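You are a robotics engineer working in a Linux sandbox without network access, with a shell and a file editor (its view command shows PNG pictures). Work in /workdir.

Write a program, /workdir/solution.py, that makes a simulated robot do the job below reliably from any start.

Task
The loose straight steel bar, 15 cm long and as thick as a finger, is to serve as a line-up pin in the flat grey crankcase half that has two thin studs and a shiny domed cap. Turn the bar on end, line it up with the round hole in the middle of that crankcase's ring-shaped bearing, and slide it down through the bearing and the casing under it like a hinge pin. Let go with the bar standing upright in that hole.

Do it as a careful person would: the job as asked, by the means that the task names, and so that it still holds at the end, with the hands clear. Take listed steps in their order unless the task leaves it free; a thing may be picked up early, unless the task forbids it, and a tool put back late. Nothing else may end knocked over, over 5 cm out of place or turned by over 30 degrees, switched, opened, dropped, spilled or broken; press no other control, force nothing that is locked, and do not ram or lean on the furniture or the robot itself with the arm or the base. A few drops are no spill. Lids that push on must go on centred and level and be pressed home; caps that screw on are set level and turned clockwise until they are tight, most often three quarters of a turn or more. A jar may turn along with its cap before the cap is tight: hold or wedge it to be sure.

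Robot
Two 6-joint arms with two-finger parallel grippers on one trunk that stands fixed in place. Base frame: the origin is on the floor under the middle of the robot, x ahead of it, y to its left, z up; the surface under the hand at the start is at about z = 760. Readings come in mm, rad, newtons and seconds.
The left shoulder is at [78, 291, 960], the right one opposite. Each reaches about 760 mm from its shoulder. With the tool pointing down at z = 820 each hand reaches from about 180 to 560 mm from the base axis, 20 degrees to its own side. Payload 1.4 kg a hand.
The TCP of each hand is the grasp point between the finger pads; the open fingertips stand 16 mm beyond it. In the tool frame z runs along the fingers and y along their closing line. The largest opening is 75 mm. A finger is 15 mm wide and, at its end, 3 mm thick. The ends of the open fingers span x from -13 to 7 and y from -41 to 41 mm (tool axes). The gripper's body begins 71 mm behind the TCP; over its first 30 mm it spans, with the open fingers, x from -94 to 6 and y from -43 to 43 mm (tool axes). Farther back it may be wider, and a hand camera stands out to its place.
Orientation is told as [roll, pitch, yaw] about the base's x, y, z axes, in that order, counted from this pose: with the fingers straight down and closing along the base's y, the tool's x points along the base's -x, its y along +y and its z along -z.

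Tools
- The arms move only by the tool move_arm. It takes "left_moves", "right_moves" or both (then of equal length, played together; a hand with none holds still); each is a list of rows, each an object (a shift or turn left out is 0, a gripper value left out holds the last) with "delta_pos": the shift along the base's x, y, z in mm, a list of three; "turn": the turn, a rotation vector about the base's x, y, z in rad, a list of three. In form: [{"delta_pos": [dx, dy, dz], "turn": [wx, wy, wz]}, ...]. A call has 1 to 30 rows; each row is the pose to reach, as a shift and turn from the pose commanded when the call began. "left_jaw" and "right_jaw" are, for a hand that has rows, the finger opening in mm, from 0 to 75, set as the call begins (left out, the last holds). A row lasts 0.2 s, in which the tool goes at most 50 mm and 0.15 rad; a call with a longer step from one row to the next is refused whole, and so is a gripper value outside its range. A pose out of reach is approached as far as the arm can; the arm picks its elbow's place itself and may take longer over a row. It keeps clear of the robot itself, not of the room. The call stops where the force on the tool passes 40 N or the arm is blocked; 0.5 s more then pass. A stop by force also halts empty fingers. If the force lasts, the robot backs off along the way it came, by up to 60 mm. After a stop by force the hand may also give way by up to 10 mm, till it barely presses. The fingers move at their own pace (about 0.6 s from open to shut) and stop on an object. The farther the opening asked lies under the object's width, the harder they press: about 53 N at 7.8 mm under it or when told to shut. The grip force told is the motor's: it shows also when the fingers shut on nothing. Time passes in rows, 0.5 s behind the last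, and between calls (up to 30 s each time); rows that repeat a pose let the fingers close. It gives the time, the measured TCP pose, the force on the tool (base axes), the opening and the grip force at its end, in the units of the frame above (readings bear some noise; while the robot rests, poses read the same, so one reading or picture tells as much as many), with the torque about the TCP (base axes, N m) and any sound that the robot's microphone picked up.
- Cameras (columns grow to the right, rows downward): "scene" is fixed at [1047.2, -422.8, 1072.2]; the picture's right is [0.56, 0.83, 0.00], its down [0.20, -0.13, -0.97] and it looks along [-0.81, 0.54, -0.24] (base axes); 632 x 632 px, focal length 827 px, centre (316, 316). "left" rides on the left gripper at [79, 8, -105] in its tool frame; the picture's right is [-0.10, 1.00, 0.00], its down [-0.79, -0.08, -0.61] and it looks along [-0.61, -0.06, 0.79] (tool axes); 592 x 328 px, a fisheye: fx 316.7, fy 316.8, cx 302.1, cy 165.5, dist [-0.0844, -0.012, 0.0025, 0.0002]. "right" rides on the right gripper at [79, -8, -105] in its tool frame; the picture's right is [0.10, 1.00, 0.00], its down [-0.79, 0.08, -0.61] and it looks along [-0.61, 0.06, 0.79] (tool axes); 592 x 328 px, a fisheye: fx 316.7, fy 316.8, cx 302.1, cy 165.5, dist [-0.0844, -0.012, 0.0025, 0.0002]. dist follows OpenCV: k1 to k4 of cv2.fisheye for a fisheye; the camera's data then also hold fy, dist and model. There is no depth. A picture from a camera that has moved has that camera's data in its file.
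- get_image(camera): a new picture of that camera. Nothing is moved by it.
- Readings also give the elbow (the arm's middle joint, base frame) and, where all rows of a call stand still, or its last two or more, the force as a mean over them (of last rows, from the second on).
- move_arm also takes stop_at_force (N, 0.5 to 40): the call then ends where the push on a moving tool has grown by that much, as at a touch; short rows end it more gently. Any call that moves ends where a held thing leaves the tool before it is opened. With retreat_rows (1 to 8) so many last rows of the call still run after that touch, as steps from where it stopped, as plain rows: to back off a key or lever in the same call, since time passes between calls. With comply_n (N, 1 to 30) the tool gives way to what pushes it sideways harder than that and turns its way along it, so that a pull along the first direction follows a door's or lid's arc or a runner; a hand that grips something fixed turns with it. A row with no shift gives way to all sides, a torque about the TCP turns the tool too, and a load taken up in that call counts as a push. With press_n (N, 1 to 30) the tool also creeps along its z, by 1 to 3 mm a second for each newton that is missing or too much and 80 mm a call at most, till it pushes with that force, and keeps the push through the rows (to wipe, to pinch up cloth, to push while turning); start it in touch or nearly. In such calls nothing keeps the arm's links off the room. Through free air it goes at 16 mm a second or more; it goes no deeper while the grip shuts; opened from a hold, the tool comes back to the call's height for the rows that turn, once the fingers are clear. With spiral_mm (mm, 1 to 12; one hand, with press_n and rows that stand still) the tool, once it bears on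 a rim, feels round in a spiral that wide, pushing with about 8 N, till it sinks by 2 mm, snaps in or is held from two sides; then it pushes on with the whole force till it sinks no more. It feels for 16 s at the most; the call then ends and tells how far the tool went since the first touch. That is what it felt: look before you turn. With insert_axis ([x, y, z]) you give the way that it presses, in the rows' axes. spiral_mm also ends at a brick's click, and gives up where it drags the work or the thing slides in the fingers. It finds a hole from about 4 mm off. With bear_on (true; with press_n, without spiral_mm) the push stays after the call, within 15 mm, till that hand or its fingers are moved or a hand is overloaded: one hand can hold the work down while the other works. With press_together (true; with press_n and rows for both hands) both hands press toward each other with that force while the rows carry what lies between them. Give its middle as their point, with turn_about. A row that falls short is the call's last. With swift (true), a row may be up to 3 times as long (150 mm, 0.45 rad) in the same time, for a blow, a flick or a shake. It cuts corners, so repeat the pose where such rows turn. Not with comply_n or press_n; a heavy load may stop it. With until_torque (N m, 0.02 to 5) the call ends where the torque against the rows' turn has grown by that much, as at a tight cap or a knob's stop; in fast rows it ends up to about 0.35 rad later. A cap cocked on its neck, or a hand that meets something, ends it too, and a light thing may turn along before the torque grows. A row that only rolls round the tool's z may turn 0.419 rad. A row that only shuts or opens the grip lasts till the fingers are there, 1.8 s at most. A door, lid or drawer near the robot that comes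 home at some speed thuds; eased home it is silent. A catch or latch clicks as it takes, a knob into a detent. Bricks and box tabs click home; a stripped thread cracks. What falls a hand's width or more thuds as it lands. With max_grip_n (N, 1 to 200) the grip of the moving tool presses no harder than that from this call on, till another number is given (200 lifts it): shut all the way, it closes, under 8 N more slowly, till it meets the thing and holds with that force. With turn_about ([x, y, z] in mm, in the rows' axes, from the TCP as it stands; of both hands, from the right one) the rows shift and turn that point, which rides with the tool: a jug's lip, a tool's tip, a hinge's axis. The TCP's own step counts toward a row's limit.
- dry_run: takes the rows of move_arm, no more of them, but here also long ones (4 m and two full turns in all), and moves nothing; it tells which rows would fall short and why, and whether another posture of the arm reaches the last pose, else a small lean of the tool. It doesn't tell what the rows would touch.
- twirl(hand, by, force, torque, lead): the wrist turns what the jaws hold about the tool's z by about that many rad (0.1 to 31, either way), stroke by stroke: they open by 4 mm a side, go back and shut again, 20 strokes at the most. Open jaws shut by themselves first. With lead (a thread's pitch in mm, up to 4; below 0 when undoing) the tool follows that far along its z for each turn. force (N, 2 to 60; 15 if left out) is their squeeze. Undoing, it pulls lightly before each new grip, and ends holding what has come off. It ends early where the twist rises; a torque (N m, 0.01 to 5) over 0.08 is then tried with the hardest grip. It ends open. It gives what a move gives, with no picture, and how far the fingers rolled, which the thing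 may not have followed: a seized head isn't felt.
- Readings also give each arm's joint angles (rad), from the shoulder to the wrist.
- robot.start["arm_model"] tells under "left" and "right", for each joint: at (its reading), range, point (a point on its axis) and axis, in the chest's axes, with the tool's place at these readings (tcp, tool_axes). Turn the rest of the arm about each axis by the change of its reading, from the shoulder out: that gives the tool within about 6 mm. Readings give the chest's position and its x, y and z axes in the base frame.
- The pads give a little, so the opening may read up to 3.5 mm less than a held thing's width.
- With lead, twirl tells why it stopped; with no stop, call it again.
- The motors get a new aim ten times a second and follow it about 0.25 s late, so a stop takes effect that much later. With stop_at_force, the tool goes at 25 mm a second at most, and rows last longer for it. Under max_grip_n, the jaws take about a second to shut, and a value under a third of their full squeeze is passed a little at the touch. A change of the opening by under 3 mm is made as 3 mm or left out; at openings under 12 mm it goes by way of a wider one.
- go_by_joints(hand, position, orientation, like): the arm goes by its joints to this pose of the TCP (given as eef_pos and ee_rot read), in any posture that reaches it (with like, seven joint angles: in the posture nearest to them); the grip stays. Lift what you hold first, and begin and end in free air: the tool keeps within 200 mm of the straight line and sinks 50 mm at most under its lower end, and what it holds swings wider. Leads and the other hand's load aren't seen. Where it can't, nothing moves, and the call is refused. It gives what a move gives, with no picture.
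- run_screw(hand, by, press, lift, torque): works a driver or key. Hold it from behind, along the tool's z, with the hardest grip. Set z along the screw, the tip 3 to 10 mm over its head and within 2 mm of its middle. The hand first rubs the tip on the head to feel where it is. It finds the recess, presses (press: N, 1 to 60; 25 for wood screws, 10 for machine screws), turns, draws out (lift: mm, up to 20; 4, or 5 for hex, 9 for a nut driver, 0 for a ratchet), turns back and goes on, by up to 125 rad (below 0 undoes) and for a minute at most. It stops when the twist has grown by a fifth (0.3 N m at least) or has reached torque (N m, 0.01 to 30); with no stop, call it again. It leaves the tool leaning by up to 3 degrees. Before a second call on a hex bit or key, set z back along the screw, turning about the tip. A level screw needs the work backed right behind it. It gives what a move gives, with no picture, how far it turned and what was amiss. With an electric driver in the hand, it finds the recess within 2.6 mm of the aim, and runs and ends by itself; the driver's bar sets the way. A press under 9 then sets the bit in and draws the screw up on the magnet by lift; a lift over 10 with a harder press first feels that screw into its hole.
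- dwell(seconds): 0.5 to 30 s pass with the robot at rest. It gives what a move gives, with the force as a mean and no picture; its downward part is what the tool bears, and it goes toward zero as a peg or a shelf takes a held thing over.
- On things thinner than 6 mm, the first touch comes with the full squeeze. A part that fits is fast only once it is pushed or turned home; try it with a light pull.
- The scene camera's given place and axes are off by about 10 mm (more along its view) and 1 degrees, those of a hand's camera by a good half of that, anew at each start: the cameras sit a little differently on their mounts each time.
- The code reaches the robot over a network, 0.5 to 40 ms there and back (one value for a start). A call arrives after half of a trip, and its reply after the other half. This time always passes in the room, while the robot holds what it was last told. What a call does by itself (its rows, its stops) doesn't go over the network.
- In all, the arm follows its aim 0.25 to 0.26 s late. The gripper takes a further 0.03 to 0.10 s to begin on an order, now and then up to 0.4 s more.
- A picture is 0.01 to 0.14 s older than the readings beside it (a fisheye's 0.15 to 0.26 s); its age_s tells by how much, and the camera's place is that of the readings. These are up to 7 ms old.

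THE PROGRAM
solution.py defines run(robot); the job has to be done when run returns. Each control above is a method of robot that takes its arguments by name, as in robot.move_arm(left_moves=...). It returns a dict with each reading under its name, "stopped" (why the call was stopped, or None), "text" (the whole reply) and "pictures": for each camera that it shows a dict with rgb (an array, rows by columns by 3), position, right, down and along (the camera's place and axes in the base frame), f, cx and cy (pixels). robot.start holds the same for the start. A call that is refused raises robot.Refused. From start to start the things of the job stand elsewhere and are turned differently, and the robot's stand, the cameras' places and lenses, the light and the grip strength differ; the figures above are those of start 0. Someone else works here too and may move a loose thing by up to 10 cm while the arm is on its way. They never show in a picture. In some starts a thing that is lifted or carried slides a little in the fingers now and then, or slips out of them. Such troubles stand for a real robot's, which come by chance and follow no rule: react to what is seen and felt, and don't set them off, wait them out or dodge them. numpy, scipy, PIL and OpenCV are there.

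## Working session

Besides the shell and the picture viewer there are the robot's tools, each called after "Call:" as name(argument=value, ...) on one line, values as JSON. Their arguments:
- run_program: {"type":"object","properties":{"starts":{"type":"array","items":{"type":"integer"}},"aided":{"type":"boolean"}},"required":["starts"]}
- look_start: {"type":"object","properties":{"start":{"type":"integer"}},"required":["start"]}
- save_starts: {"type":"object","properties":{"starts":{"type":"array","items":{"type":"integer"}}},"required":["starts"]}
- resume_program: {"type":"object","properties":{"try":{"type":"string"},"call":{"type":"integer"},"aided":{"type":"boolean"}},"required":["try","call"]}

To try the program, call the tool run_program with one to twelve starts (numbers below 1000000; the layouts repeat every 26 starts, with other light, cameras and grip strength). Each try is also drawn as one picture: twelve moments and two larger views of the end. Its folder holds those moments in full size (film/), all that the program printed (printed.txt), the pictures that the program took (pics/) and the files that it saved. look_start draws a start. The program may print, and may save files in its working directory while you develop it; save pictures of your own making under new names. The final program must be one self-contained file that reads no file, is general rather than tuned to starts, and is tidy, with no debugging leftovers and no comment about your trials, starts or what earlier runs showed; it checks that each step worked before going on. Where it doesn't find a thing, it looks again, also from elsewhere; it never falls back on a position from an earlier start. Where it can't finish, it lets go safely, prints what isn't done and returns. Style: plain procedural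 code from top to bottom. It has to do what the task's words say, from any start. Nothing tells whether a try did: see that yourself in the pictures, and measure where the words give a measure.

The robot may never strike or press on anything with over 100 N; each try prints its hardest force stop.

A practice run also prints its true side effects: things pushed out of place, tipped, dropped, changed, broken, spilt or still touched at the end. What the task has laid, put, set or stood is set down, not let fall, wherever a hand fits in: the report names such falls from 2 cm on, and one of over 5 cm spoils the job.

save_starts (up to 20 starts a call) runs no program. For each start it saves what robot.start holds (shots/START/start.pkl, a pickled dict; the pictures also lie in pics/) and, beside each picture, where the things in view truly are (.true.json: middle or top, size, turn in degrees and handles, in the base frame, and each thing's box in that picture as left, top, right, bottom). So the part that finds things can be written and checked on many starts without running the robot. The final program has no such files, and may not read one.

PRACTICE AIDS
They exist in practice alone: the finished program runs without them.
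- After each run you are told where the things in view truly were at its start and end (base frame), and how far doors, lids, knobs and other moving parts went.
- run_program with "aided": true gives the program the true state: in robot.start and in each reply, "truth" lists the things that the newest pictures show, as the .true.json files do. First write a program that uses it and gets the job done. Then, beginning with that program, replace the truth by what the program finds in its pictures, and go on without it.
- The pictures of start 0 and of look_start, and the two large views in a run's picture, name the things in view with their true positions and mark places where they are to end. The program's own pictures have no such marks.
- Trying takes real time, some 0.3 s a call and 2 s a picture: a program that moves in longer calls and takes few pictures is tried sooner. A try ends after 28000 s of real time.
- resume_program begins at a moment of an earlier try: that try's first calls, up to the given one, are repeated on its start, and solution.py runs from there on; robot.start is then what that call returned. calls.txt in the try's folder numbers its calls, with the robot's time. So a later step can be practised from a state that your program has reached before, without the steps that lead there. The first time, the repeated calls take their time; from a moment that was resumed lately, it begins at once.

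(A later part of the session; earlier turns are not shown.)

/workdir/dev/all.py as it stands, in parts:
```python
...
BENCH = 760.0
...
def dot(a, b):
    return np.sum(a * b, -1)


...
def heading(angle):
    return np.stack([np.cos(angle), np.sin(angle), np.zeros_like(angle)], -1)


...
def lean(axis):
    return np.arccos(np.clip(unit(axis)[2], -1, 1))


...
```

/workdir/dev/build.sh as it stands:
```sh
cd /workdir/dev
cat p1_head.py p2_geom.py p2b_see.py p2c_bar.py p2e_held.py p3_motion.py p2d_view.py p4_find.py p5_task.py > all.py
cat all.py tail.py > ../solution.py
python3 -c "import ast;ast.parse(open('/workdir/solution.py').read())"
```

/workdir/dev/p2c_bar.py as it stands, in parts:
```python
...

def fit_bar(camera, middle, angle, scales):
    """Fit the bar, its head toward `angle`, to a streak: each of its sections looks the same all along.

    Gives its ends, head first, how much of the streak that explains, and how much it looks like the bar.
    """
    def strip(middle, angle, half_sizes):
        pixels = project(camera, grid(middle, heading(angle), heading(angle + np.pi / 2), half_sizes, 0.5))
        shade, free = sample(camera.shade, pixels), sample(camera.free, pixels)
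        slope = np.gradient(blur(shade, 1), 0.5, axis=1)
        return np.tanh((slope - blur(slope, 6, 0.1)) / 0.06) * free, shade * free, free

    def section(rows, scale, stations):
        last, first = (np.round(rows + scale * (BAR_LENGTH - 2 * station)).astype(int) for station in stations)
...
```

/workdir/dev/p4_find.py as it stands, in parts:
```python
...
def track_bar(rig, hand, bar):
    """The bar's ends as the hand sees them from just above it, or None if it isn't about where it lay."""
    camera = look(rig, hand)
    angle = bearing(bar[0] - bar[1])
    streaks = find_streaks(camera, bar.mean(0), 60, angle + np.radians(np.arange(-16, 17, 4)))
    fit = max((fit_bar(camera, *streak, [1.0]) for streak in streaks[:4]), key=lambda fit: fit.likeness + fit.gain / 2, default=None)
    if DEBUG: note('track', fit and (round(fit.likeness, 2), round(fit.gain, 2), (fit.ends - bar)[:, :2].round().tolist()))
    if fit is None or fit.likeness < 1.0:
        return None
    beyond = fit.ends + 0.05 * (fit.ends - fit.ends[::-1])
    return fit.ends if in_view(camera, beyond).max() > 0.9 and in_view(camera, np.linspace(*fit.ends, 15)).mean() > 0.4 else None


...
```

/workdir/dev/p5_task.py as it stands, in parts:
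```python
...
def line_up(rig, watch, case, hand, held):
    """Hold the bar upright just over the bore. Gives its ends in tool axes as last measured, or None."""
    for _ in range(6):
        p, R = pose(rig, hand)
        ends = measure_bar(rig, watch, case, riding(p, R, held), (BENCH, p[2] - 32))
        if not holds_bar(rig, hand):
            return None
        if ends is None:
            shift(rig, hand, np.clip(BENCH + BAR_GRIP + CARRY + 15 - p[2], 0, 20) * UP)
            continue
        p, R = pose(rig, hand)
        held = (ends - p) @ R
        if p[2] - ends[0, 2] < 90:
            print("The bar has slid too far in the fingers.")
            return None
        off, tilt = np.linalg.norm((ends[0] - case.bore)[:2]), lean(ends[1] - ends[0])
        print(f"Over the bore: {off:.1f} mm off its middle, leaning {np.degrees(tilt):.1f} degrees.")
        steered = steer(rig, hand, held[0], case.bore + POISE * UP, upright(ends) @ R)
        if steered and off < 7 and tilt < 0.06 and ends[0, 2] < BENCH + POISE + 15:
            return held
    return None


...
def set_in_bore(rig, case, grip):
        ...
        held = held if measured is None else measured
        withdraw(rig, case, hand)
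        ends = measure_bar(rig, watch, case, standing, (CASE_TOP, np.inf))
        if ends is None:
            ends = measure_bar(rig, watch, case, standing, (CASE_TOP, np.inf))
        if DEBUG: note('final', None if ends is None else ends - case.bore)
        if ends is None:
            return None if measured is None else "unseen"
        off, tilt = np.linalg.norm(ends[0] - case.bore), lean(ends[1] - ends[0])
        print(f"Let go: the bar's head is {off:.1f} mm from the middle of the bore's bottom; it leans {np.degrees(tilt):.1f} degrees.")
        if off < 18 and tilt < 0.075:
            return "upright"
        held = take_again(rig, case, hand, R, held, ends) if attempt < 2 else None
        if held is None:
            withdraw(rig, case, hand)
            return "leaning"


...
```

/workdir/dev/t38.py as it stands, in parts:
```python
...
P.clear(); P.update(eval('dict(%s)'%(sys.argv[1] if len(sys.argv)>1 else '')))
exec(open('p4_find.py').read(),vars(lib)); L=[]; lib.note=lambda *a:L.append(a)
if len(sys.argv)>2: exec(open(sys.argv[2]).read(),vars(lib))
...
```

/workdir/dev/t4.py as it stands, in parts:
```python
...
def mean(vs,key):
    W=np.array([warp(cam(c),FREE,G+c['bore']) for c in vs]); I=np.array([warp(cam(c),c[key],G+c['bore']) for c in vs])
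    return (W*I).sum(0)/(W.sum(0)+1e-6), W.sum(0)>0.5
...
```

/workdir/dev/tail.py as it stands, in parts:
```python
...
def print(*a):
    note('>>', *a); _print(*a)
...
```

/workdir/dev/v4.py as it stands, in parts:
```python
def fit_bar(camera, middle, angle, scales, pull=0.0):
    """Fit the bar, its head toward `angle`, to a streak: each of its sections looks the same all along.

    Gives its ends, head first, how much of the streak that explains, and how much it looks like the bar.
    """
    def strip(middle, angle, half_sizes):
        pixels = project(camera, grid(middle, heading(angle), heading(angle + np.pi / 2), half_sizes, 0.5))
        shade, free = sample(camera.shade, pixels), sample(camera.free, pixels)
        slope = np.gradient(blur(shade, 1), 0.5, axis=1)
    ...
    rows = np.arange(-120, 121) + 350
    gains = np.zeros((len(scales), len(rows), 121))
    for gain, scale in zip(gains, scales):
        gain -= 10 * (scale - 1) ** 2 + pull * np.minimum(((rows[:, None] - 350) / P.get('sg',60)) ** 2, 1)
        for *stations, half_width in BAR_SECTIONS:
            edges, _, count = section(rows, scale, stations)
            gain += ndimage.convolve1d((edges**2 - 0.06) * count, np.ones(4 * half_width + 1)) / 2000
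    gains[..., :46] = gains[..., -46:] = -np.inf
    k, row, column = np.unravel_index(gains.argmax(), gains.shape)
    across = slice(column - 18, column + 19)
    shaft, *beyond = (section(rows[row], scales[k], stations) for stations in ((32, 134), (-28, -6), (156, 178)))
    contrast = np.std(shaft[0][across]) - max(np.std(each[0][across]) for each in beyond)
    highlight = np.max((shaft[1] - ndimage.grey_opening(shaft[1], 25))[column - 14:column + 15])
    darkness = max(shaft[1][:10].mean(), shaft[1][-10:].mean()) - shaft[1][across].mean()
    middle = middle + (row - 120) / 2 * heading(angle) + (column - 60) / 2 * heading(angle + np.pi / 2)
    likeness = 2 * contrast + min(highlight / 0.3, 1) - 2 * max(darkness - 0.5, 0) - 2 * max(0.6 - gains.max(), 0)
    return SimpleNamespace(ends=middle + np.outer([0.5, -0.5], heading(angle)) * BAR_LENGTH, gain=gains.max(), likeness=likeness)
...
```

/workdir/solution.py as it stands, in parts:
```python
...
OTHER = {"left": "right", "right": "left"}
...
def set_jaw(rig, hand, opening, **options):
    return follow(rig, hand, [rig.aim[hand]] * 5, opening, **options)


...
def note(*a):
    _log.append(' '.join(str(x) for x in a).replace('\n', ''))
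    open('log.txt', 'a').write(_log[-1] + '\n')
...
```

```bash
cd /workdir/dev; cat p2b_see.py p2e_held.py p2d_view.py; cat tail.py; cat inj_lean.py; cat lg.sh
```

```text
# ---------------------------------------------------------------- pictures

def project(camera, points):
    """The pixels, as column and row, at which a camera sees these points."""
    seen = (points - camera.position) @ camera.axes
    off_axis = np.hypot(seen[..., 0], seen[..., 1]) + 1e-9
    if camera.dist is None:
        scale = 1 / np.maximum(seen[..., 2], 1)
    else:
        angle = np.minimum(np.arctan2(off_axis, seen[..., 2]), 1.3)
        scale = angle * np.polyval([*camera.dist[::-1], 1], angle**2) / off_axis
    return (camera.centre + camera.focal * scale[..., None] * seen[..., :2]).astype(np.float32)


def sample(image, pixels):
    pixels = pixels if pixels.ndim == 3 else pixels[None]
    return cv2.remap(image, pixels, None, cv2.INTER_LINEAR)


def blur(image, sigma, sigma_y=None):
    return cv2.GaussianBlur(image, (0, 0), sigma, sigmaY=sigma_y or sigma)


def blur_within(image, mask, sigma):
    return blur(image * mask, sigma) / (blur(mask, sigma) + 1e-6)


def grid(middle, first, second, half_sizes, pitch):
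    """Points of a plane as a picture: its rows run along `first` and its columns along `second`."""
    a, b = (np.arange(-round(half / pitch), round(half / pitch) + 1) * pitch for half in half_sizes)
    return middle + a[:, None, None] * first + b[None, :, None] * second


def moved(camera, spin, by=0.0, pivot=None):
    """The camera turned about a point, or about itself, and then shifted."""
    pivot = camera.position if pivot is None else pivot
    changes = {"position": pivot + turn(spin) @ (camera.position - pivot) + by, "axes": turn(spin) @ camera.axes}
    return SimpleNamespace(**{**vars(camera), **changes})


def read_camera(picture):
    axes = np.column_stack([picture["right"], picture["down"], picture["along"]])
    shade = np.log(picture["rgb"].astype(np.float32).mean(2) + 12)
    return SimpleNamespace(position=np.array(picture["position"], float), axes=Rotation.from_matrix(axes).as_matrix(),
                           focal=np.array([picture["f"], picture.get("fy", picture["f"])]), dist=picture.get("dist"),
                           centre=np.array([picture["cx"], picture["cy"]]), shade=shade, free=np.ones_like(shade))


def free_pixels(lens, opening):
    """Where a hand's camera, given in tool axes, sees past its own gripper and within its lens."""
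    free = np.zeros(lens.shade.shape, np.uint8)
    cv2.circle(free, lens.centre.astype(int), int(0.98 * lens.focal[0]), 1, -1)
    finger = np.array([[7, 0, 16], [7, 3, 16], [7, 33, -60], [7, 33, -75], [-50, 0, -62], [-13, 0, 16]]) + [0, opening / 2, 0]
    body = np.array([[7, -45, -60], [7, 45, -60], [7, 45, -95], [7, -45, -95]])
    for part in (finger, finger * [1, -1, 1], body):
        cv2.fillConvexPoly(free, cv2.convexHull(project(lens, part).astype(np.int32)), 0)
    free = (ndimage.distance_transform_edt(free) > 15).astype(np.float32)
    return np.pad(free[3:-3, 3:-3], 3)


# ---------------------------------------------------------------- seeing the crankcase

def draw_case(pitch, detail):
    """The crankcase's top as points about its bore, their light and dark pattern, and which of them count."""
    fine = 4 / pitch
    points = grid(CASE_MIDDLE + (CASE_TOP - BENCH) * UP, [1, 0, 0], [0, 1, 0], (140, 140), pitch)
    pattern = np.zeros((points.shape[0] * 4, points.shape[1] * 4), np.float32)

    def pixels(places):
        return np.round((np.array(places)[..., 1::-1] - points[0, 0, 1::-1]) * fine + 1.5).astype(np.int32)

    cv2.fillPoly(pattern, [pixels(CASE_FACE)], 1)
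    for bolt in CASE_BOLTS:
        cv2.circle(pattern, pixels(bolt), round(6.5 * fine), 1, -1)
    cv2.fillPoly(pattern, [pixels(pocket) for pocket in CASE_POCKETS], -1)
    cv2.circle(pattern, pixels(CASE_RECESS), round(CASE_RECESS[2] * fine), -0.6, -1)
    cv2.circle(pattern, pixels(CASE_RECESS), round(41 * fine), 0, -1)
    cv2.circle(pattern, pixels(CASE_DOME), round(CASE_DOME[2] * fine), 0, -1)
    cv2.line(pattern, *pixels(CASE_STRAP), 0.5, round(22 * fine))
    for bolt in CASE_BOLTS:
        cv2.circle(pattern, pixels(bolt), round(2.6 * fine), -1, -1)
    known = cv2.resize((pattern != 0).astype(np.float32), points.shape[:2], interpolation=cv2.INTER_AREA)
    pattern = cv2.resize(pattern, points.shape[:2], interpolation=cv2.INTER_AREA)
    return points, (blur(pattern, detail / pitch) - blur(pattern, 6 * detail / pitch)) * known, known > 0.6


def relief(camera, detail):
    """A picture's light and dark at one scale, given in pixels."""
    return (blur_within(camera.shade, camera.free, detail) - blur_within(camera.shade, camera.free, 6 * detail)) * camera.free


def in_base(case, points):
    return case.bore + points @ turn(case.yaw * UP).T


def case_distance(case, points):
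    """The level distance of points from the crankcase's body; below 0 they lie within its outline."""
    local = (points - case.bore) @ turn(case.yaw * UP)
    return np.array([-cv2.pointPolygonTest(np.float32(CASE_HULL), (x, y), True) for x, y, _ in local.tolist()])


def stud_distance(case, points):
    """The level distance of points from the nearer stud."""
    local = ((points - case.bore) @ turn(case.yaw * UP))[..., :2]
    studs = np.linspace(*np.swapaxes(CASE_STUDS, 0, 1), 20).reshape(-1, 2)
    return np.linalg.norm(local[..., None, :] - studs, axis=-1).min(-1) - 4


def fit_camera(camera, case):
    """Move the camera until the crankcase looks as it should. Gives that camera and how well it fits."""
    pivot = in_base(case, CASE_MIDDLE) + (CASE_TOP - BENCH) * UP
    zoom = camera.focal[0] / np.linalg.norm(pivot - camera.position)
    for pitch, detail in ((4, 2.4), (2, 1.0)):
        points, pattern, known = draw_case(pitch, detail)
        points, pattern = in_base(case, points[known]), pattern[known]
        seen = sample(camera.free, project(camera, points))[0] > 0.9
        if seen.mean() < 0.4:
            return camera, 0.0
        points, pattern = points[seen], (pattern[seen] - pattern[seen].mean()) / pattern[seen].std()
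        image = relief(camera, 0.75 * detail * zoom)

        def misfit(change):
            pixels = project(moved(camera, change[:3] / 200, change[3:], pivot), points)
            shades = ndimage.map_coordinates(image, pixels.T[::-1], order=1)
            return np.r_[(shades - shades.mean()) / (shades.std() + 1e-6) - pattern, change / 8]

        fit = optimize.least_squares(misfit, np.zeros(6), loss="soft_l1", max_nfev=20,
                                     jac=lambda change: optimize.approx_fprime(change, misfit, 0.2))
        camera = moved(camera, fit.x[:3] / 200, fit.x[3:], pivot)
    return camera, 1 - np.mean(fit.fun[:-6] ** 2) / 2


def search_case(camera, middle, radius, yaws):
    """Search round a place for the crankcase, allowing for the camera's tilt being off.

    Gives the levelled camera and the crankcase's bore and yaw as seen from there, or None.
    """
    pitch = 3.5
    points, pattern, _ = draw_case(pitch, 3.0)
    centre = (np.array(pattern.shape) - 1) / 2
    patterns = [cv2.warpAffine(pattern, cv2.getRotationMatrix2D(centre, np.degrees(yaw), 1), pattern.shape) for yaw in yaws]
    plane = grid(middle * [1, 1, 0] + CASE_TOP * UP, [1, 0, 0], [0, 1, 0], (radius + 140, radius + 140), pitch)
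    zoom = camera.focal[0] / np.linalg.norm(middle - camera.position)
    image = np.tanh(relief(camera, 2.2 * zoom) / 0.3)
    guesses = []
    for tilt in product((-0.075, -0.025, 0.025, 0.075), repeat=2):
        tilted = moved(camera, np.r_[tilt, 0])
        view = sample(image, project(tilted, plane))
        scores = np.array([cv2.matchTemplate(view, each, cv2.TM_CCORR) for each in patterns])
        k, row, column = np.unravel_index(scores.argmax(), scores.shape)
        place = plane[row + int(centre[0]), column + int(centre[1])] * [1, 1, 0] + BENCH * UP
        guesses.append((scores.max(), tilted, SimpleNamespace(bore=place - turn(yaws[k] * UP) @ CASE_MIDDLE, yaw=yaws[k])))
    fits = [(*fit_camera(tilted, case), case) for _, tilted, case in sorted(guesses, key=lambda guess: -guess[0])[:2]]
    return max(fits, key=lambda fit: fit[1])


# ---------------------------------------------------------------- seeing the bar over the bore

def bar_radius(station):
    return np.interp(station, [0, 22, 29, 136, 138, BAR_LENGTH], [9, 9, 6, 6, 5.3, 5.3])


def changes(camera, reference, plane):
    """Whether each point of a plane looks other (0.5) or the same (-0.5) as in an earlier picture from there."""
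    pixels = project(camera, plane)
    now, free, rays = sample(camera.shade, pixels), sample(camera.free, pixels), plane - camera.position
    odds = []
    for height in (BENCH, CASE_TOP):
        behind = camera.position + rays * (height - camera.position[2]) / np.minimum(rays[..., 2:], -1)
        pixels = project(reference, behind)
        before, free = sample(reference.shade, pixels), free * sample(reference.free, pixels)
        change = blur(now - before, 0.7)
        change -= blur((cv2.medianBlur(np.clip(128 + 100 * change, 0, 255).astype(np.uint8), 45) - 128.0) / 100, 3)
        edges = ndimage.maximum_filter(np.hypot(*np.gradient(blur(before, 0.8))), 3)
        shadow = (change < 0) * np.clip(np.median(now) + 0.2 - now, 0, 1)
        odds.append(abs(change) / (0.04 + 0.7 * edges + 0.4 * shadow))
    return (np.tanh(np.min(odds, 0) ** 2 / 2) - 0.5) * free


def upright_edges(camera, plane):
    """How strongly, from 0 to 1, each point of a plane lies on an edge that runs down its picture."""
    pixels = project(camera, plane)
    along, across = np.abs(np.gradient(blur(sample(camera.shade, pixels), 0.6, 2)))
    return np.tanh(np.maximum(across - along, 0) / 0.03) * sample(camera.free, pixels)


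def match_turned(image, pattern, angles):
    """The scores of a pattern, turned by each angle in degrees, at each place in a picture."""
    centre = (np.array(pattern.shape[::-1]) - 1) / 2
    turned = [cv2.warpAffine(pattern, cv2.getRotationMatrix2D(centre, angle, 1), pattern.shape[::-1]) for angle in angles]
    return np.array([cv2.matchTemplate(np.float32(image), np.float32(each), cv2.TM_CCORR) for each in turned])


def spot_bar(camera, reference, ends, heights, reach):
    """Find the raised bar near where it is expected, by its outline and by what has changed between two heights.

    Gives the normal of the plane through camera and bar, and a score for each of the SLIDES along the bar.
    """
    axis, middle = unit(ends[1] - ends[0]), ends.mean(0)
    side = unit(np.cross(axis, middle - camera.position))
    plane = grid(middle, axis, side, (95 + SLIDES[-1], 50 + reach), 1.0)
    stretch = max(abs(np.tan(np.arcsin(unit(middle - camera.position) @ axis))), 0.2)
    station, across = np.meshgrid(BAR_LENGTH / 2 + np.arange(-95, 96), np.arange(-50, 51), indexing="ij")
    outside = np.min([np.hypot(across, (station - k) / stretch) - bar_radius(k) for k in range(151)], 0)
    body = np.clip(0.5 - outside, 0, 1) - 0.4 * np.clip(np.minimum(outside, 9 - outside), 0, 1)
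    outline = np.exp(-outside**2 / 2) - 0.6 * np.clip(np.minimum(outside - 1.5, 6 - outside), 0, 1)
    angles = np.arange(-reach / 2, reach / 2 + 0.1, 0.5)
    above, below = plane[..., 2] > heights[0], plane[..., 2] < heights[1]
    by_change = match_turned(changes(camera, reference, plane) * above * below, body / 1200, angles)
    scores = by_change + match_turned(upright_edges(camera, plane) * above, outline / 2000, angles)
    k, row, column = np.unravel_index(scores.argmax(), scores.shape)
    middle = middle + SLIDES[row] * axis + (column - reach) * side
    normal = np.cross(axis + side * np.tan(np.radians(angles[k])), middle - camera.position)
    return unit(normal), by_change.max((0, 2))


def triangulate_bar(sights, ends, heights):
    """The raised bar's ends from two pairs of a picture and its reference, or None if they don't both show it."""
    for reach in (50, 20, 8):
        normals, scores = zip(*[spot_bar(camera, reference, ends, heights, reach) for camera, reference in sights])
        axis = unit(np.cross(*normals))
        axis *= np.sign(axis[2])
        best = np.argmax(np.sum(scores, 0))
        if DEBUG: note('tri', reach, np.round(np.array(scores)[:, best], 2), SLIDES[np.argmax(scores, 1)], SLIDES[best], np.degrees(axis[:2]))
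        if lean(axis) > 0.65:
            return None
        middle = ends.mean(0) + SLIDES[best] * unit(ends[1] - ends[0])
        rows = np.array([*normals, axis])
        middle = np.linalg.solve(rows, dot(rows, np.array([camera.position for camera, _ in sights] + [middle])))
        ends = middle + np.outer([-0.5, 0.5], axis) * BAR_LENGTH
    return ends if min(score[best] for score in scores) > 0.12 else None


# ---------------------------------------------------------------- choosing where to look from

def view_poses(rig, hand, target, azimuths, elevations, distances, points):
    """All reachable poses that put the camera at such places round a target, with the fingers shut.

    Each comes with its azimuth and with the margin in pixels by which all the points are in view.
    """
    lens = rig.lens[hand]
    azimuth, elevation, distance = np.array(list(product(azimuths, np.radians(elevations), distances))).T
    sight = -heading(azimuth) * np.cos(elevation)[:, None] - np.outer(np.sin(elevation), UP)
    right = heading(azimuth + np.pi / 2)
    aims = Rotation.from_euler("ZXY", list(product(range(0, 360, 12), range(-21, 15, 7), range(-32, 33, 8))), degrees=True)
    R = np.stack([right, np.cross(sight, right), sight], -1)[:, None] @ (aims.as_matrix() @ lens.axes.T)
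    p = (target - sight * distance[:, None])[:, None] - R @ lens.position
    good = (slack(hand, p, R) > 0.04) & (lowest(p, R) > SAFE_HEIGHT - 20)
    p, R, azimuth = p[good], R[good], azimuth[np.nonzero(good)[0]]
    room = ndimage.distance_transform_edt(np.pad(free_pixels(lens, 0), 1))[1:-1, 1:-1]
    pixels = project(lens, (points - p[:, None]) @ R)
    return p, R, azimuth, ndimage.map_coordinates(room, pixels.T[::-1], order=0).min(0)


def plan_look(rig, hand, points, elevations, distance):
    """A pose, not far from the present one, from which the hand's camera sees these points; or None."""
    target = points.mean(0)
    azimuths = bearing(ARM_BASE[hand] - target) + np.radians([-40, -20, 0, 20, 40])
    p, R, _, margin = view_poses(rig, hand, target, azimuths, elevations, [distance], points)
    if not margin.any():
        return None
    effort = np.linalg.norm(wrist_state(hand, p, R)[0] - wrist_state(hand, *rig.aim[hand])[0], axis=-1)
    best = np.argmax(np.minimum(margin, 55) - 10 * effort - 100 * (margin == 0))
    if DEBUG: note('look', hand, margin[best], effort[best].round(2), p[best])
    return p[best], R[best]


def plan_watch(rig, hand, case, busy):
    """Two poses that show the bore from different sides and keep clear of the other hand's poses; or None."""
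    bar = case.bore + np.outer([40, 100, 160], UP)
    top = in_base(case, np.array([[50, 0, 58], [0, 50, 58], [-60, 0, 58], [-50, -70, 58], [70, -70, 58], [30, -130, 58]]))
    azimuths = bearing(ARM_BASE[hand] - case.bore) - SIDE[hand] * np.radians(np.arange(-5, 81, 5))
    p, R, azimuth, margin = view_poses(rig, hand, case.bore + 75 * UP, azimuths, (33, 41), (280, 330), np.vstack([bar, top]))
    gap = np.min([hand_gap((p, R), each) for each in busy], 0)
    merit = np.minimum(margin, 42) + 0.5 * np.minimum(gap - 70, 0)
    fit = np.nonzero((margin > 12) & (gap > 35))[0]
    fit = [k for side in azimuths for k in sorted(fit[azimuth[fit] == side], key=lambda k: -merit[k])[:40]]
    if not fit:
        return None
    angles, apart = wrist_state(hand, p[fit], R[fit])[0], np.degrees(abs(azimuth[fit, None] - azimuth[fit]))
    effort = np.linalg.norm(angles[:, None] - angles, axis=-1)
    pairs = np.minimum(merit[fit, None], merit[fit]) + 0.8 * np.minimum(apart, 55) - 2 * effort**2 - 1000 * (apart < 34)
    first, second = np.unravel_index(pairs.argmax(), pairs.shape)
    if DEBUG: note('watch',hand,np.degrees(azimuth[[fit[first],fit[second]]]),margin[[fit[first],fit[second]]],gap[[fit[first],fit[second]]],effort[first,second].round(2),np.degrees(angles[[first,second]]).round().tolist())
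    return [(p[fit[k]], R[fit[k]]) for k in (first, second)] if pairs.max() > -500 else None


import pickle as _pickle, time as _time, sys as _sys, traceback as _tb
np.set_printoptions(precision=2, suppress=True, linewidth=170)
DEBUG = True

_log = []
_spy = []
def note(*a):
    _log.append(' '.join(str(x) for x in a).replace('\n', ''))
    open('log.txt', 'a').write(_log[-1] + '\n')
_print = print
def print(*a):
    note('>>', *a); _print(*a)
def dump(name, **kw):
    _pickle.dump({**kw, 'truth': _spy[0].truth, 'last': {k: v for k, v in _spy[0].last.items() if k != 'pictures'}}, open(f'{name}_{_spy[0].n:02d}.pkl', 'wb'))
_run = run
class _Spy:
    def __init__(s, robot):
        s.r = robot; s.start = robot.start; s.Refused = robot.Refused; s.n = 0; s.calls = 0; s.last = robot.start; s.truth = None
    def move_arm(s, **kw):
        r = s.last = s.r.move_arm(**kw); s.calls += 1
        for h in HANDS:
            if h + '_moves' in kw:
                m = kw[h + '_moves']
                odd = [l[:200] for l in r['text'].split('\n') if 'sound' in l or 'short' in l or 'heard' in l]
                note(f"  | {s.calls} {r['t']:.1f} {h[0]} {len(m)} d{np.round(m[-1]['delta_pos'],1).tolist()} {np.degrees(np.linalg.norm(m[-1]['turn'])):.1f} p{r[h+'_eef_pos']} F{r[h+'_ft_force']} w{r[h+'_width']} {r[h+'_gripper_force']}", r['stopped'] or '', odd or '')
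                if odd or r['stopped']: _print('!', s.calls, r['t'], (r['stopped'] or '')[:60], str(odd or '')[:150])
        return r
    def get_image(s, camera):
        r = s.r.get_image(camera=camera); s.n += 1; s.calls += 1; s.truth = r.get('truth')
        f = _sys._getframe(); chain = []
        while f: chain.append(f.f_code.co_name); f = f.f_back
        _pickle.dump({'reply': r, 'last': {k: v for k, v in s.last.items() if k != 'pictures'}, 'cam': camera, 'chain': chain}, open(f'shot_{s.n:02d}_{camera}.pkl', 'wb'))
        t = [t for t in r.get('truth') or [] if t['name'].startswith('ext')]
        note(f'  # shot {s.n} {camera} {chain[2:5]}', [(x['centre'], x['yaw'], x['tilt'], x['foot_top_z']) for x in t])
        return r
    def __getattr__(s, k): return getattr(s.r, k)
def run(robot):
    t = _time.process_time(); _spy[:] = [_Spy(robot)]
    _run(_spy[0])
    _print('cpu', round(_time.process_time() - t), 't', _spy[0].last['t'], 'pics', _spy[0].n)

_lower = lower; _done = []
def lower(rig, hand, point, goal, margin):
    r = _lower(rig, hand, point, goal, margin)
    if margin == 9 and not _done and r is not None and r < 12:
        _done.append(1)
        a = (rig.robot.start['left_eef_pos'][0] * 1234.5) % (2 * np.pi)
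        note('INJECT lean', np.degrees(a))
        p, R = rig.aim[hand]; R2 = turn(heading(np.float64(a)) * 0.19) @ R
        straight(rig, hand, p + R @ point - R2 @ point + 2 * UP, R2)
    return r
sed -e 's/np.float64//g; s/np.float32//g; s/array//g; s/namespace//g' /workdir/runs/$1/log.txt | cut -c1-${2:-200}
```

```bash
cd /workdir/dev; sed -e 's/gain -= 10 \* (scale - 1) \*\* 2 + pull.*/gain -= 10 * (scale - 1) ** 2/' -e 's/k, row, column = np.unravel_index(gains.argmax(), gains.shape)/drift = pull * np.minimum(((rows[:, None] - 350) \/ P.get("sg",60)) ** 2, 1); k, row, column = np.unravel_index((gains - drift).argmax(), gains.shape); gains = gains[k, row, column]/' v4.py > v5.py; for o in "pull=.3" "pull=.4" "pull=.4,off=45" "pull=0,off=45" "pull=.25,off=45" "pull=.4,off=70" "pull=0,off=70"; do echo == $o; python3 t38.py "$o,q=1" v5.py; done
```

```text
== pull=.3
facing 1 120 mean [-0.9 -0.3] std [7.  7.6] bad 0
facing -1 38 mean [-1.2  0.6] std [10.7  4.1] bad 3
none 7
== pull=.4
facing 1 120 mean [-0.7 -0.3] std [6.8 7.6] bad 0
facing -1 38 mean [-0.7  0.6] std [9.5 4.1] bad 2
none 7
== pull=.4,off=45
facing 1 109 mean [-0.6 -0.3] std [17.1  7.8] bad 23
facing -1 33 mean [2.  0.3] std [27.4  4.4] bad 15
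none 23
== pull=0,off=45
facing 1 119 mean [-0.9 -0.4] std [8.7 7.6] bad 3
facing -1 39 mean [-1.7  0.7] std [17.   4.1] bad 7
none 7
== pull=.25,off=45
facing 1 115 mean [-2.3 -0.3] std [13.4  7.7] bad 13
facing -1 36 mean [1.  0.5] std [23.1  4.2] bad 12
none 14
== pull=.4,off=70
facing 1 86 mean [-5.7  0.4] std [19.4  7.5] bad 11
facing -1 23 mean [-8.3  1.5] std [29.   3.7] bad 4
none 56
== pull=0,off=70
facing 1 97 mean [-5.4  0.3] std [14.3  7.5] bad 10
facing -1 31 mean [-1.7  1.4] std [20.2  3.9] bad 9
none 37
```

```bash
cd /workdir/dev; for o in "pull=.25" "pull=.25,off=45" "pull=.3"; do echo == $o; python3 t38.py "$o,q=1" v4.py; done
```

```text
== pull=.25
facing 1 120 mean [-1.  -0.2] std [7.2 7.6] bad 1
facing -1 39 mean [-2.3  0.6] std [12.1  3.9] bad 4
none 6
== pull=.25,off=45
facing 1 114 mean [-2.5 -0.4] std [13.2  7.6] bad 12
facing -1 36 mean [1.  0.5] std [23.1  4.2] bad 12
none 15
== pull=.3
facing 1 120 mean [-0.9 -0.3] std [7.  7.6] bad 0
facing -1 38 mean [-1.2  0.6] std [10.6  4.1] bad 3
none 7
```

```bash
cd /workdir/dev; mkdir -p bak5; cp p*.py bak5/; python3 - <<'E'
def rep(f,a,b):
    s=open(f).read(); assert s.count(a)==1,(f,a,s.count(a)); open(f,'w').write(s.replace(a,b))
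rep('p2c_bar.py','def fit_bar(camera, middle, angle, scales):','def fit_bar(camera, middle, angle, scales, pull=0.0):')
rep('p2c_bar.py','''    Gives its ends, head first, how much of the streak that explains, and how much it looks like the bar.
''','''    `pull` favours the given middle. Gives the bar's ends, head first, how much of the streak that
    explains, and how much it looks like the bar.
''')
rep('p2c_bar.py','''        gain -= 10 * (scale - 1) ** 2
''','''        gain -= 10 * (scale - 1) ** 2 + pull * np.minimum(((rows[:, None] - 350) / 60) ** 2, 1)
''')
rep('p4_find.py','''    fit = max((fit_bar(camera, *streak, [1.0]) for streak in streaks[:4]), key=lambda fit: fit.likeness + fit.gain / 2, default=None)
''','''    fits = [fit_bar(camera, place + heading(way) * dot(bar.mean(0) - place, heading(way)), way, [1.0], pull=0.3)
            for place, way in streaks[:4]]
    fit = max(fits, key=lambda fit: fit.likeness + fit.gain / 2, default=None)
''')
rep('p5_task.py','''        off, tilt = np.linalg.norm(ends[0] - case.bore), lean(ends[1] - ends[0])
        print(f"Let go: the bar's head is {off:.1f} mm from the middle of the bore's bottom; it leans {np.degrees(tilt):.1f} degrees.")
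        if off < 18 and tilt < 0.075:
''','''        off, tilt = np.linalg.norm((ends[0] - case.bore)[:2]), lean(ends[1] - ends[0])
        print(f"Let go: {off:.1f} mm off the bore's middle, leaning {np.degrees(tilt):.1f} degrees.")
        if off < 13 and tilt < 0.09 and ends[0, 2] < BENCH + 25:
''')
E
python3 t38.py "q=1"; grep -h "final\|Let go" /workdir/runs/01[2346]*/log.txt | head -90
```

```text
facing 1 120 mean [-0.9 -0.3] std [7.  7.6] bad 0
facing -1 38 mean [-1.2  0.6] std [10.6  4.1] bad 3
none 7
final [[ -0.64   3.38   1.04] [  1.62   1.21 151.01]]
>> Let go: the bar's head is 3.6 mm from the middle of the bore's bottom; it leans 1.2 degrees.
final [[  0.94  -2.86   1.  ] [  0.94  -2.86 151.  ]]
>> Let go: the bar's head is 3.2 mm from the middle of the bore's bottom; it leans 0.0 degrees.
final [[ -1.12  -2.77   2.05] [  0.14   0.35 152.01]]
>> Let go: the bar's head is 3.6 mm from the middle of the bore's bottom; it leans 1.3 degrees.
final [[  1.04  -1.71   1.99] [  2.55  -0.89 151.98]]
>> Let go: the bar's head is 2.8 mm from the middle of the bore's bottom; it leans 0.7 degrees.
final [[  0.76  -1.03   1.98] [  2.04   3.88 151.9 ]]
>> Let go: the bar's head is 2.4 mm from the middle of the bore's bottom; it leans 1.9 degrees.
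final [[ -4.68  -0.82   7.11] [  0.48  -2.23 157.01]]
>> Let go: the bar's head is 8.5 mm from the middle of the bore's bottom; it leans 2.0 degrees.
final [[  3.65  -2.3    0.05] [  0.37  -2.99 150.01]]
>> Let go: the bar's head is 4.3 mm from the middle of the bore's bottom; it leans 1.3 degrees.
final [[  4.9    0.85   0.09] [  1.62  -0.44 150.05]]
>> Let go: the bar's head is 5.0 mm from the middle of the bore's bottom; it leans 1.3 degrees.
final [[  2.52  -0.88   0.02] [  1.56   0.17 150.01]]
>> Let go: the bar's head is 2.7 mm from the middle of the bore's bottom; it leans 0.5 degrees.
final [[ -0.09  -1.19   3.98] [  4.48   1.27 153.89]]
>> Let go: the bar's head is 4.2 mm from the middle of the bore's bottom; it leans 2.0 degrees.
final [[  4.89  -5.    -1.  ] [  4.89  -5.   149.  ]]
>> Let go: the bar's head is 7.1 mm from the middle of the bore's bottom; it leans 0.0 degrees.
final [[ -1.72  -1.59   1.02] [  1.11  -1.01 151.  ]]
>> Let go: the bar's head is 2.6 mm from the middle of the bore's bottom; it leans 1.1 degrees.
final [[  2.85   3.13   1.11] [ -1.85  -0.86 150.98]]
>> Let go: the bar's head is 4.4 mm from the middle of the bore's bottom; it leans 2.4 degrees.
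final [[  5.87  -0.19   0.12] [  1.77  -2.34 150.05]]
>> Let go: the bar's head is 5.9 mm from the middle of the bore's bottom; it leans 1.8 degrees.
final [[  2.18  -2.47   1.  ] [  2.18  -2.47 151.  ]]
>> Let go: the bar's head is 3.4 mm from the middle of the bore's bottom; it leans 0.0 degrees.
final [[  4.44   0.63   1.04] [  3.08  -0.99 151.02]]
>> Let go: the bar's head is 4.6 mm from the middle of the bore's bottom; it leans 0.8 degrees.
final [[  0.57  -0.62   3.97] [  3.76   1.68 153.92]]
>> Let go: the bar's head is 4.1 mm from the middle of the bore's bottom; it leans 1.5 degrees.
final [[ -1.    -2.28   1.  ] [ -1.    -2.28 151.  ]]
>> Let go: the bar's head is 2.7 mm from the middle of the bore's bottom; it leans 0.0 degrees.
final [[  2.3   -2.36   0.01] [  3.48   0.67 149.98]]
>> Let go: the bar's head is 3.3 mm from the middle of the bore's bottom; it leans 1.2 degrees.
final [[  1.49  -3.44  -0.08] [ -0.41  -6.75 149.87]]
>> Let go: the bar's head is 3.7 mm from the middle of the bore's bottom; it leans 1.5 degrees.
final [[  0.29  -0.25  -0.  ] [  1.38  -1.22 149.99]]
>> Let go: the bar's head is 0.4 mm from the middle of the bore's bottom; it leans 0.6 degrees.
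final [[  0.92  -0.4    1.98] [ -0.88  -3.51 151.94]]
>> Let go: the bar's head is 2.2 mm from the middle of the bore's bottom; it leans 1.4 degrees.
final [[ -1.62  -3.99   1.08] [ -0.35  -0.87 151.04]]
>> Let go: the bar's head is 4.4 mm from the middle of the bore's bottom; it leans 1.3 degrees.
final [[  1.87  -0.75  -0.01] [  1.47  -2.29 149.98]]
>> Let go: the bar's head is 2.0 mm from the middle of the bore's bottom; it leans 0.6 degrees.
final [[  2.95  -0.72   0.99] [  3.64   0.91 150.98]]
>> Let go: the bar's head is 3.2 mm from the middle of the bore's bottom; it leans 0.7 degrees.
final [[  2.81   1.65   0.  ] [  2.81   1.65 150.  ]]
>> Let go: the bar's head is 3.3 mm from the middle of the bore's bottom; it leans 0.0 degrees.
final [[ -7.   -10.59   4.46] [ 35.22  47.61 136.11]]
>> Let go: the bar's head is 13.5 mm from the middle of the bore's bottom; it leans 28.6 degrees.
final [[  0.72  -0.22   1.98] [  3.26  -0.84 151.95]]
>> Let go: the bar's head is 2.1 mm from the middle of the bore's bottom; it leans 1.0 degrees.
final [[ 13.83  -4.65   6.9 ] [-54.43  24.89 137.16]]
>> Let go: the bar's head is 16.1 mm from the middle of the bore's bottom; it leans 29.7 degrees.
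final [[  5.13   3.07   2.17] [  1.03  -0.85 152.06]]
>> Let go: the bar's head is 6.4 mm from the middle of the bore's bottom; it leans 2.2 degrees.
final [[  1.63   4.15   4.74] [ 26.68  -4.94 152.35]]
>> Let go: the bar's head is 6.5 mm from the middle of the bore's bottom; it leans 10.2 degrees.
final [[  1.04  -4.18   4.1 ] [  2.67   2.48 153.94]]
>> Let go: the bar's head is 5.9 mm from the middle of the bore's bottom; it leans 2.6 degrees.
final [[  7.24 -11.39   6.6 ] [-39.35  45.11 137.51]]
>> Let go: the bar's head is 15.0 mm from the middle of the bore's bottom; it leans 29.2 degrees.
final [[  1.2    0.16  -0.02] [ -1.04  -4.25 149.9 ]]
>> Let go: the bar's head is 1.2 mm from the middle of the bore's bottom; it leans 1.9 degrees.
final [[ 11.61   4.14   8.45] [-63.44  -3.34 138.12]]
>> Let go: the bar's head is 14.9 mm from the middle of the bore's bottom; it leans 30.2 degrees.
final [[  3.25   0.93  12.  ] [  3.25   0.93 162.  ]]
>> Let go: the bar's head is 12.5 mm from the middle of the bore's bottom; it leans 0.0 degrees.
final [[  2.06  -0.6    2.59] [ 20.69 -16.23 150.61]]
>> Let go: the bar's head is 3.4 mm from the middle of the bore's bottom; it leans 9.3 degrees.
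final [[ -0.14   2.04   0.  ] [ -0.14   2.04 150.  ]]
>> Let go: the bar's head is 2.0 mm from the middle of the bore's bottom; it leans 0.0 degrees.
```

```bash
cd /workdir/dev; cat > inj_back.py <<'E'

_line_up = line_up; _done = []
def line_up(rig, watch, case, hand, held):
    r = _line_up(rig, watch, case, hand, held)
    if not _done:
        _done.append(1); note('INJECT back'); return None
    return r
E
cat > inj_drop.py <<'E'

_measure_bar = measure_bar; _done = []
def measure_bar(rig, watch, case, ends, heights):
    if not _done:
        _done.append(1); note('INJECT drop')
        hand = OTHER[watch.hand]
        set_jaw(rig, hand, 22); set_jaw(rig, hand, 0)
    return _measure_bar(rig, watch, case, ends, heights)
E
sh build.sh; cat inj_back.py >> ../solution.py
```

```text
(no output)
```

Call:
run_program(starts=[53,56,61,67], aided=true)

```text
start 53: the program ran to its end; ended at 216 s after 120 calls; force stops 0; side effects: none; picture: runs/017_start53/film.png
truly, at the start (base frame, mm): extension bar middle [438.0, 223.0, 769.0], turned 85.0 degrees; stator seat on the outer side of the flywheel side top [657.0, -57.0, 777.0], turned -90.0 degrees; gear cluster middle [680.0, 200.0, 805.0], turned -90.0 degrees
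truly, at the end (base frame, mm): extension bar middle [656.0, -55.0, 835.0], turned 141.0 degrees; cylinder head middle [400.0, 700.0, 782.0], turned -70.0 degrees; domed hub cap middle [652.0, -162.0, 798.0], turned -90.0 degrees; gear cluster middle [680.0, 200.0, 805.0], turned -90.0 degrees
truly, parts that move: selector wheel turns from -36 (shut) to 36 (open) degrees: 0 at the start, 0 to 0 on the way, 0 at the end; roller lever turns from 0 (shut) to 18 (open) degrees: 0.1 at the start, 0.1 to 0.1 on the way, 0.1 at the end
Over the bore: 17.0 mm off its middle, leaning 5.9 degrees.
Over the bore: 2.1 mm off its middle, leaning 2.2 degrees.
The bar couldn't be set into the bore; putting it back to begin again.
Over the bore: 21.7 mm off its middle, leaning 6.8 degrees.
Over the bore: 2.4 mm off its middle, leaning 0.3 degrees.
Let go: 0.0 mm off the bore's middle, leaning 0.0 degrees.
Done: the bar stands upright in the bore.
cpu 19 t 215.5 pics 22

start 56: the program ran to its end; ended at 1055 s after 502 calls; force stops 0; side effects: none; picture: runs/017_start56/film.png
truly, at the start (base frame, mm): extension bar middle [287.0, 124.0, 769.0], turned 128.0 degrees; stator seat on the outer side of the flywheel side top [607.0, -57.0, 777.0], turned -90.0 degrees; gear cluster middle [630.0, 200.0, 805.0], turned -90.0 degrees; domed hub cap middle [602.0, -162.0, 798.0], turned -90.0 degrees; flywheel side crankcase middle [580.0, -100.0, 789.0], turned -90.0 degrees
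truly, at the end (base frame, mm): extension bar middle [205.0, 116.0, 53.0], turned 43.0 degrees; stator seat on the outer side of the flywheel side top [607.0, -57.0, 777.0], turned -90.0 degrees; domed hub cap middle [602.0, -162.0, 798.0], turned -90.0 degrees; gear cluster middle [630.0, 200.0, 805.0], turned -90.0 degrees; steel strap middle [677.0, -169.0, 819.0], turned -45.0 degrees
truly, parts that move: selector wheel turns from -36 (shut) to 36 (open) degrees: 0 at the start, 0 to 0 on the way, 0 at the end; roller lever turns from 0 (shut) to 18 (open) degrees: 0.1 at the start, 0.1 to 0.1 on the way, 0.1 at the end; kitchen scale tare button slides from 0 (shut) to 2 (open) mm: -0 at the start, -0 to -0 on the way, -0 at the end; lever roller turns from 0 (shut) to 360 (open) degrees: 0.1 at the start, 0.1 to 0.1 on the way, 0.1 at the end
Laying the bar so that it can be taken by its thin end.
! 24 40.5 stopped in row 5 (left hand): the held thing left the tool;  
Laying the bar so that it can be taken by its thin end.
Over the bore: 15.4 mm off its middle, leaning 2.3 degrees.
Over the bore: 0.9 mm off its middle, leaning 1.5 degrees.
The bar couldn't be set into the bore; putting it back to begin again.
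! 134 228.1 stopped in row 4 (left hand): the held thing left the tool;  
The bar has left the fingers; looking for it again.
! 135 229.5  ['heard: thud']
The bar isn't in the hand; looking for it again.
The bar isn't in the hand; looking for it again.
The bar isn't in the hand; looking for it again.
The bar isn't in the hand; looking for it again.
The bar isn't in the hand; looking for it again.
Not done: the bar wasn't found on the bench.
cpu 203 t 1055.1 pics 169

start 61: the program ran to its end; ended at 263 s after 144 calls; force stops 0; side effects: none; picture: runs/017_start61/film.png
truly, at the start (base frame, mm): extension bar middle [315.0, 61.0, 769.0], turned -142.0 degrees; stator seat on the outer side of the flywheel side top [607.0, -107.0, 777.0], turned -90.0 degrees; domed hub cap middle [602.0, -212.0, 798.0], turned -90.0 degrees; gear cluster middle [630.0, 150.0, 805.0], turned -90.0 degrees; flywheel side crankcase middle [580.0, -150.0, 789.0], turned -90.0 degrees; steel strap middle [677.0, -219.0, 819.0], turned -45.0 degrees
truly, at the end (base frame, mm): extension bar middle [607.0, -105.0, 835.0], turned 133.0 degrees; stator seat on the outer side of the flywheel side top [607.0, -107.0, 777.0], turned -90.0 degrees; domed hub cap middle [602.0, -212.0, 798.0], turned -90.0 degrees; gear cluster middle [630.0, 150.0, 805.0], turned -90.0 degrees; steel strap middle [677.0, -219.0, 819.0], turned -45.0 degrees; flywheel side crankcase middle [580.0, -150.0, 789.0], turned -90.0 degrees
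truly, parts that move: selector wheel turns from -36 (shut) to 36 (open) degrees: 0 at the start, 0 to 0 on the way, 0 at the end; lever roller turns from 0 (shut) to 360 (open) degrees: 0.1 at the start, 0.1 to 0.1 on the way, 0.1 at the end; roller lever turns from 0 (shut) to 18 (open) degrees: 0.1 at the start, 0.1 to 0.1 on the way, 0.1 at the end
Laying the bar so that it can be taken by its thin end.
Over the bore: 19.9 mm off its middle, leaning 3.5 degrees.
Over the bore: 2.9 mm off its middle, leaning 1.7 degrees.
The bar couldn't be set into the bore; putting it back to begin again.
Over the bore: 18.1 mm off its middle, leaning 4.2 degrees.
Over the bore: 1.2 mm off its middle, leaning 0.3 degrees.
Let go: 0.0 mm off the bore's middle, leaning 0.0 degrees.
Done: the bar stands upright in the bore.
cpu 23 t 263.1 pics 26

start 67: the program ran to its end; ended at 404 s after 225 calls; force stops 0; side effects: none; picture: runs/017_start67/film.png
truly, at the start (base frame, mm): extension bar middle [417.0, 72.0, 769.0], turned -166.0 degrees; stator seat on the outer side of the flywheel side top [707.0, -107.0, 777.0], turned -90.0 degrees
truly, at the end (base frame, mm): extension bar middle [708.0, -108.0, 835.0], turned -158.0 degrees; stator seat on the outer side of the flywheel side top [707.0, -107.0, 777.0], turned -90.0 degrees
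truly, parts that move: selector wheel turns from -36 (shut) to 36 (open) degrees: 0 at the start, 0 to 0 on the way, 0 at the end; roller lever turns from 0 (shut) to 18 (open) degrees: 0.1 at the start, 0.1 to 0.1 on the way, 0.1 at the end
! 22 37.2 stopped in row 6 (left hand): the held thing left the tool;  
The bar isn't in the hand; looking for it again.
Laying the bar so that it can be taken by its thin end.
! 76 128.5 stopped in row 6 (right hand): the held thing left the tool; 
The bar isn't in the hand; looking for it again.
Over the bore: 7.4 mm off its middle, leaning 0.8 degrees.
Over the bore: 2.1 mm off its middle, leaning 0.0 degrees.
The bar couldn't be set into the bore; putting it back to begin again.
! 167 295.7 stopped in row 3 (right hand): the held thing left the tool; 
The bar has left the fingers; looking for it again.
Over the bore: 9.7 mm off its middle, leaning 0.6 degrees.
Over the bore: 1.0 mm off its middle, leaning 1.2 degrees.
Let go: 2.2 mm off the bore's middle, leaning 0.0 degrees.
Done: the bar stands upright in the bore.
cpu 31 t 403.7 pics 36
```

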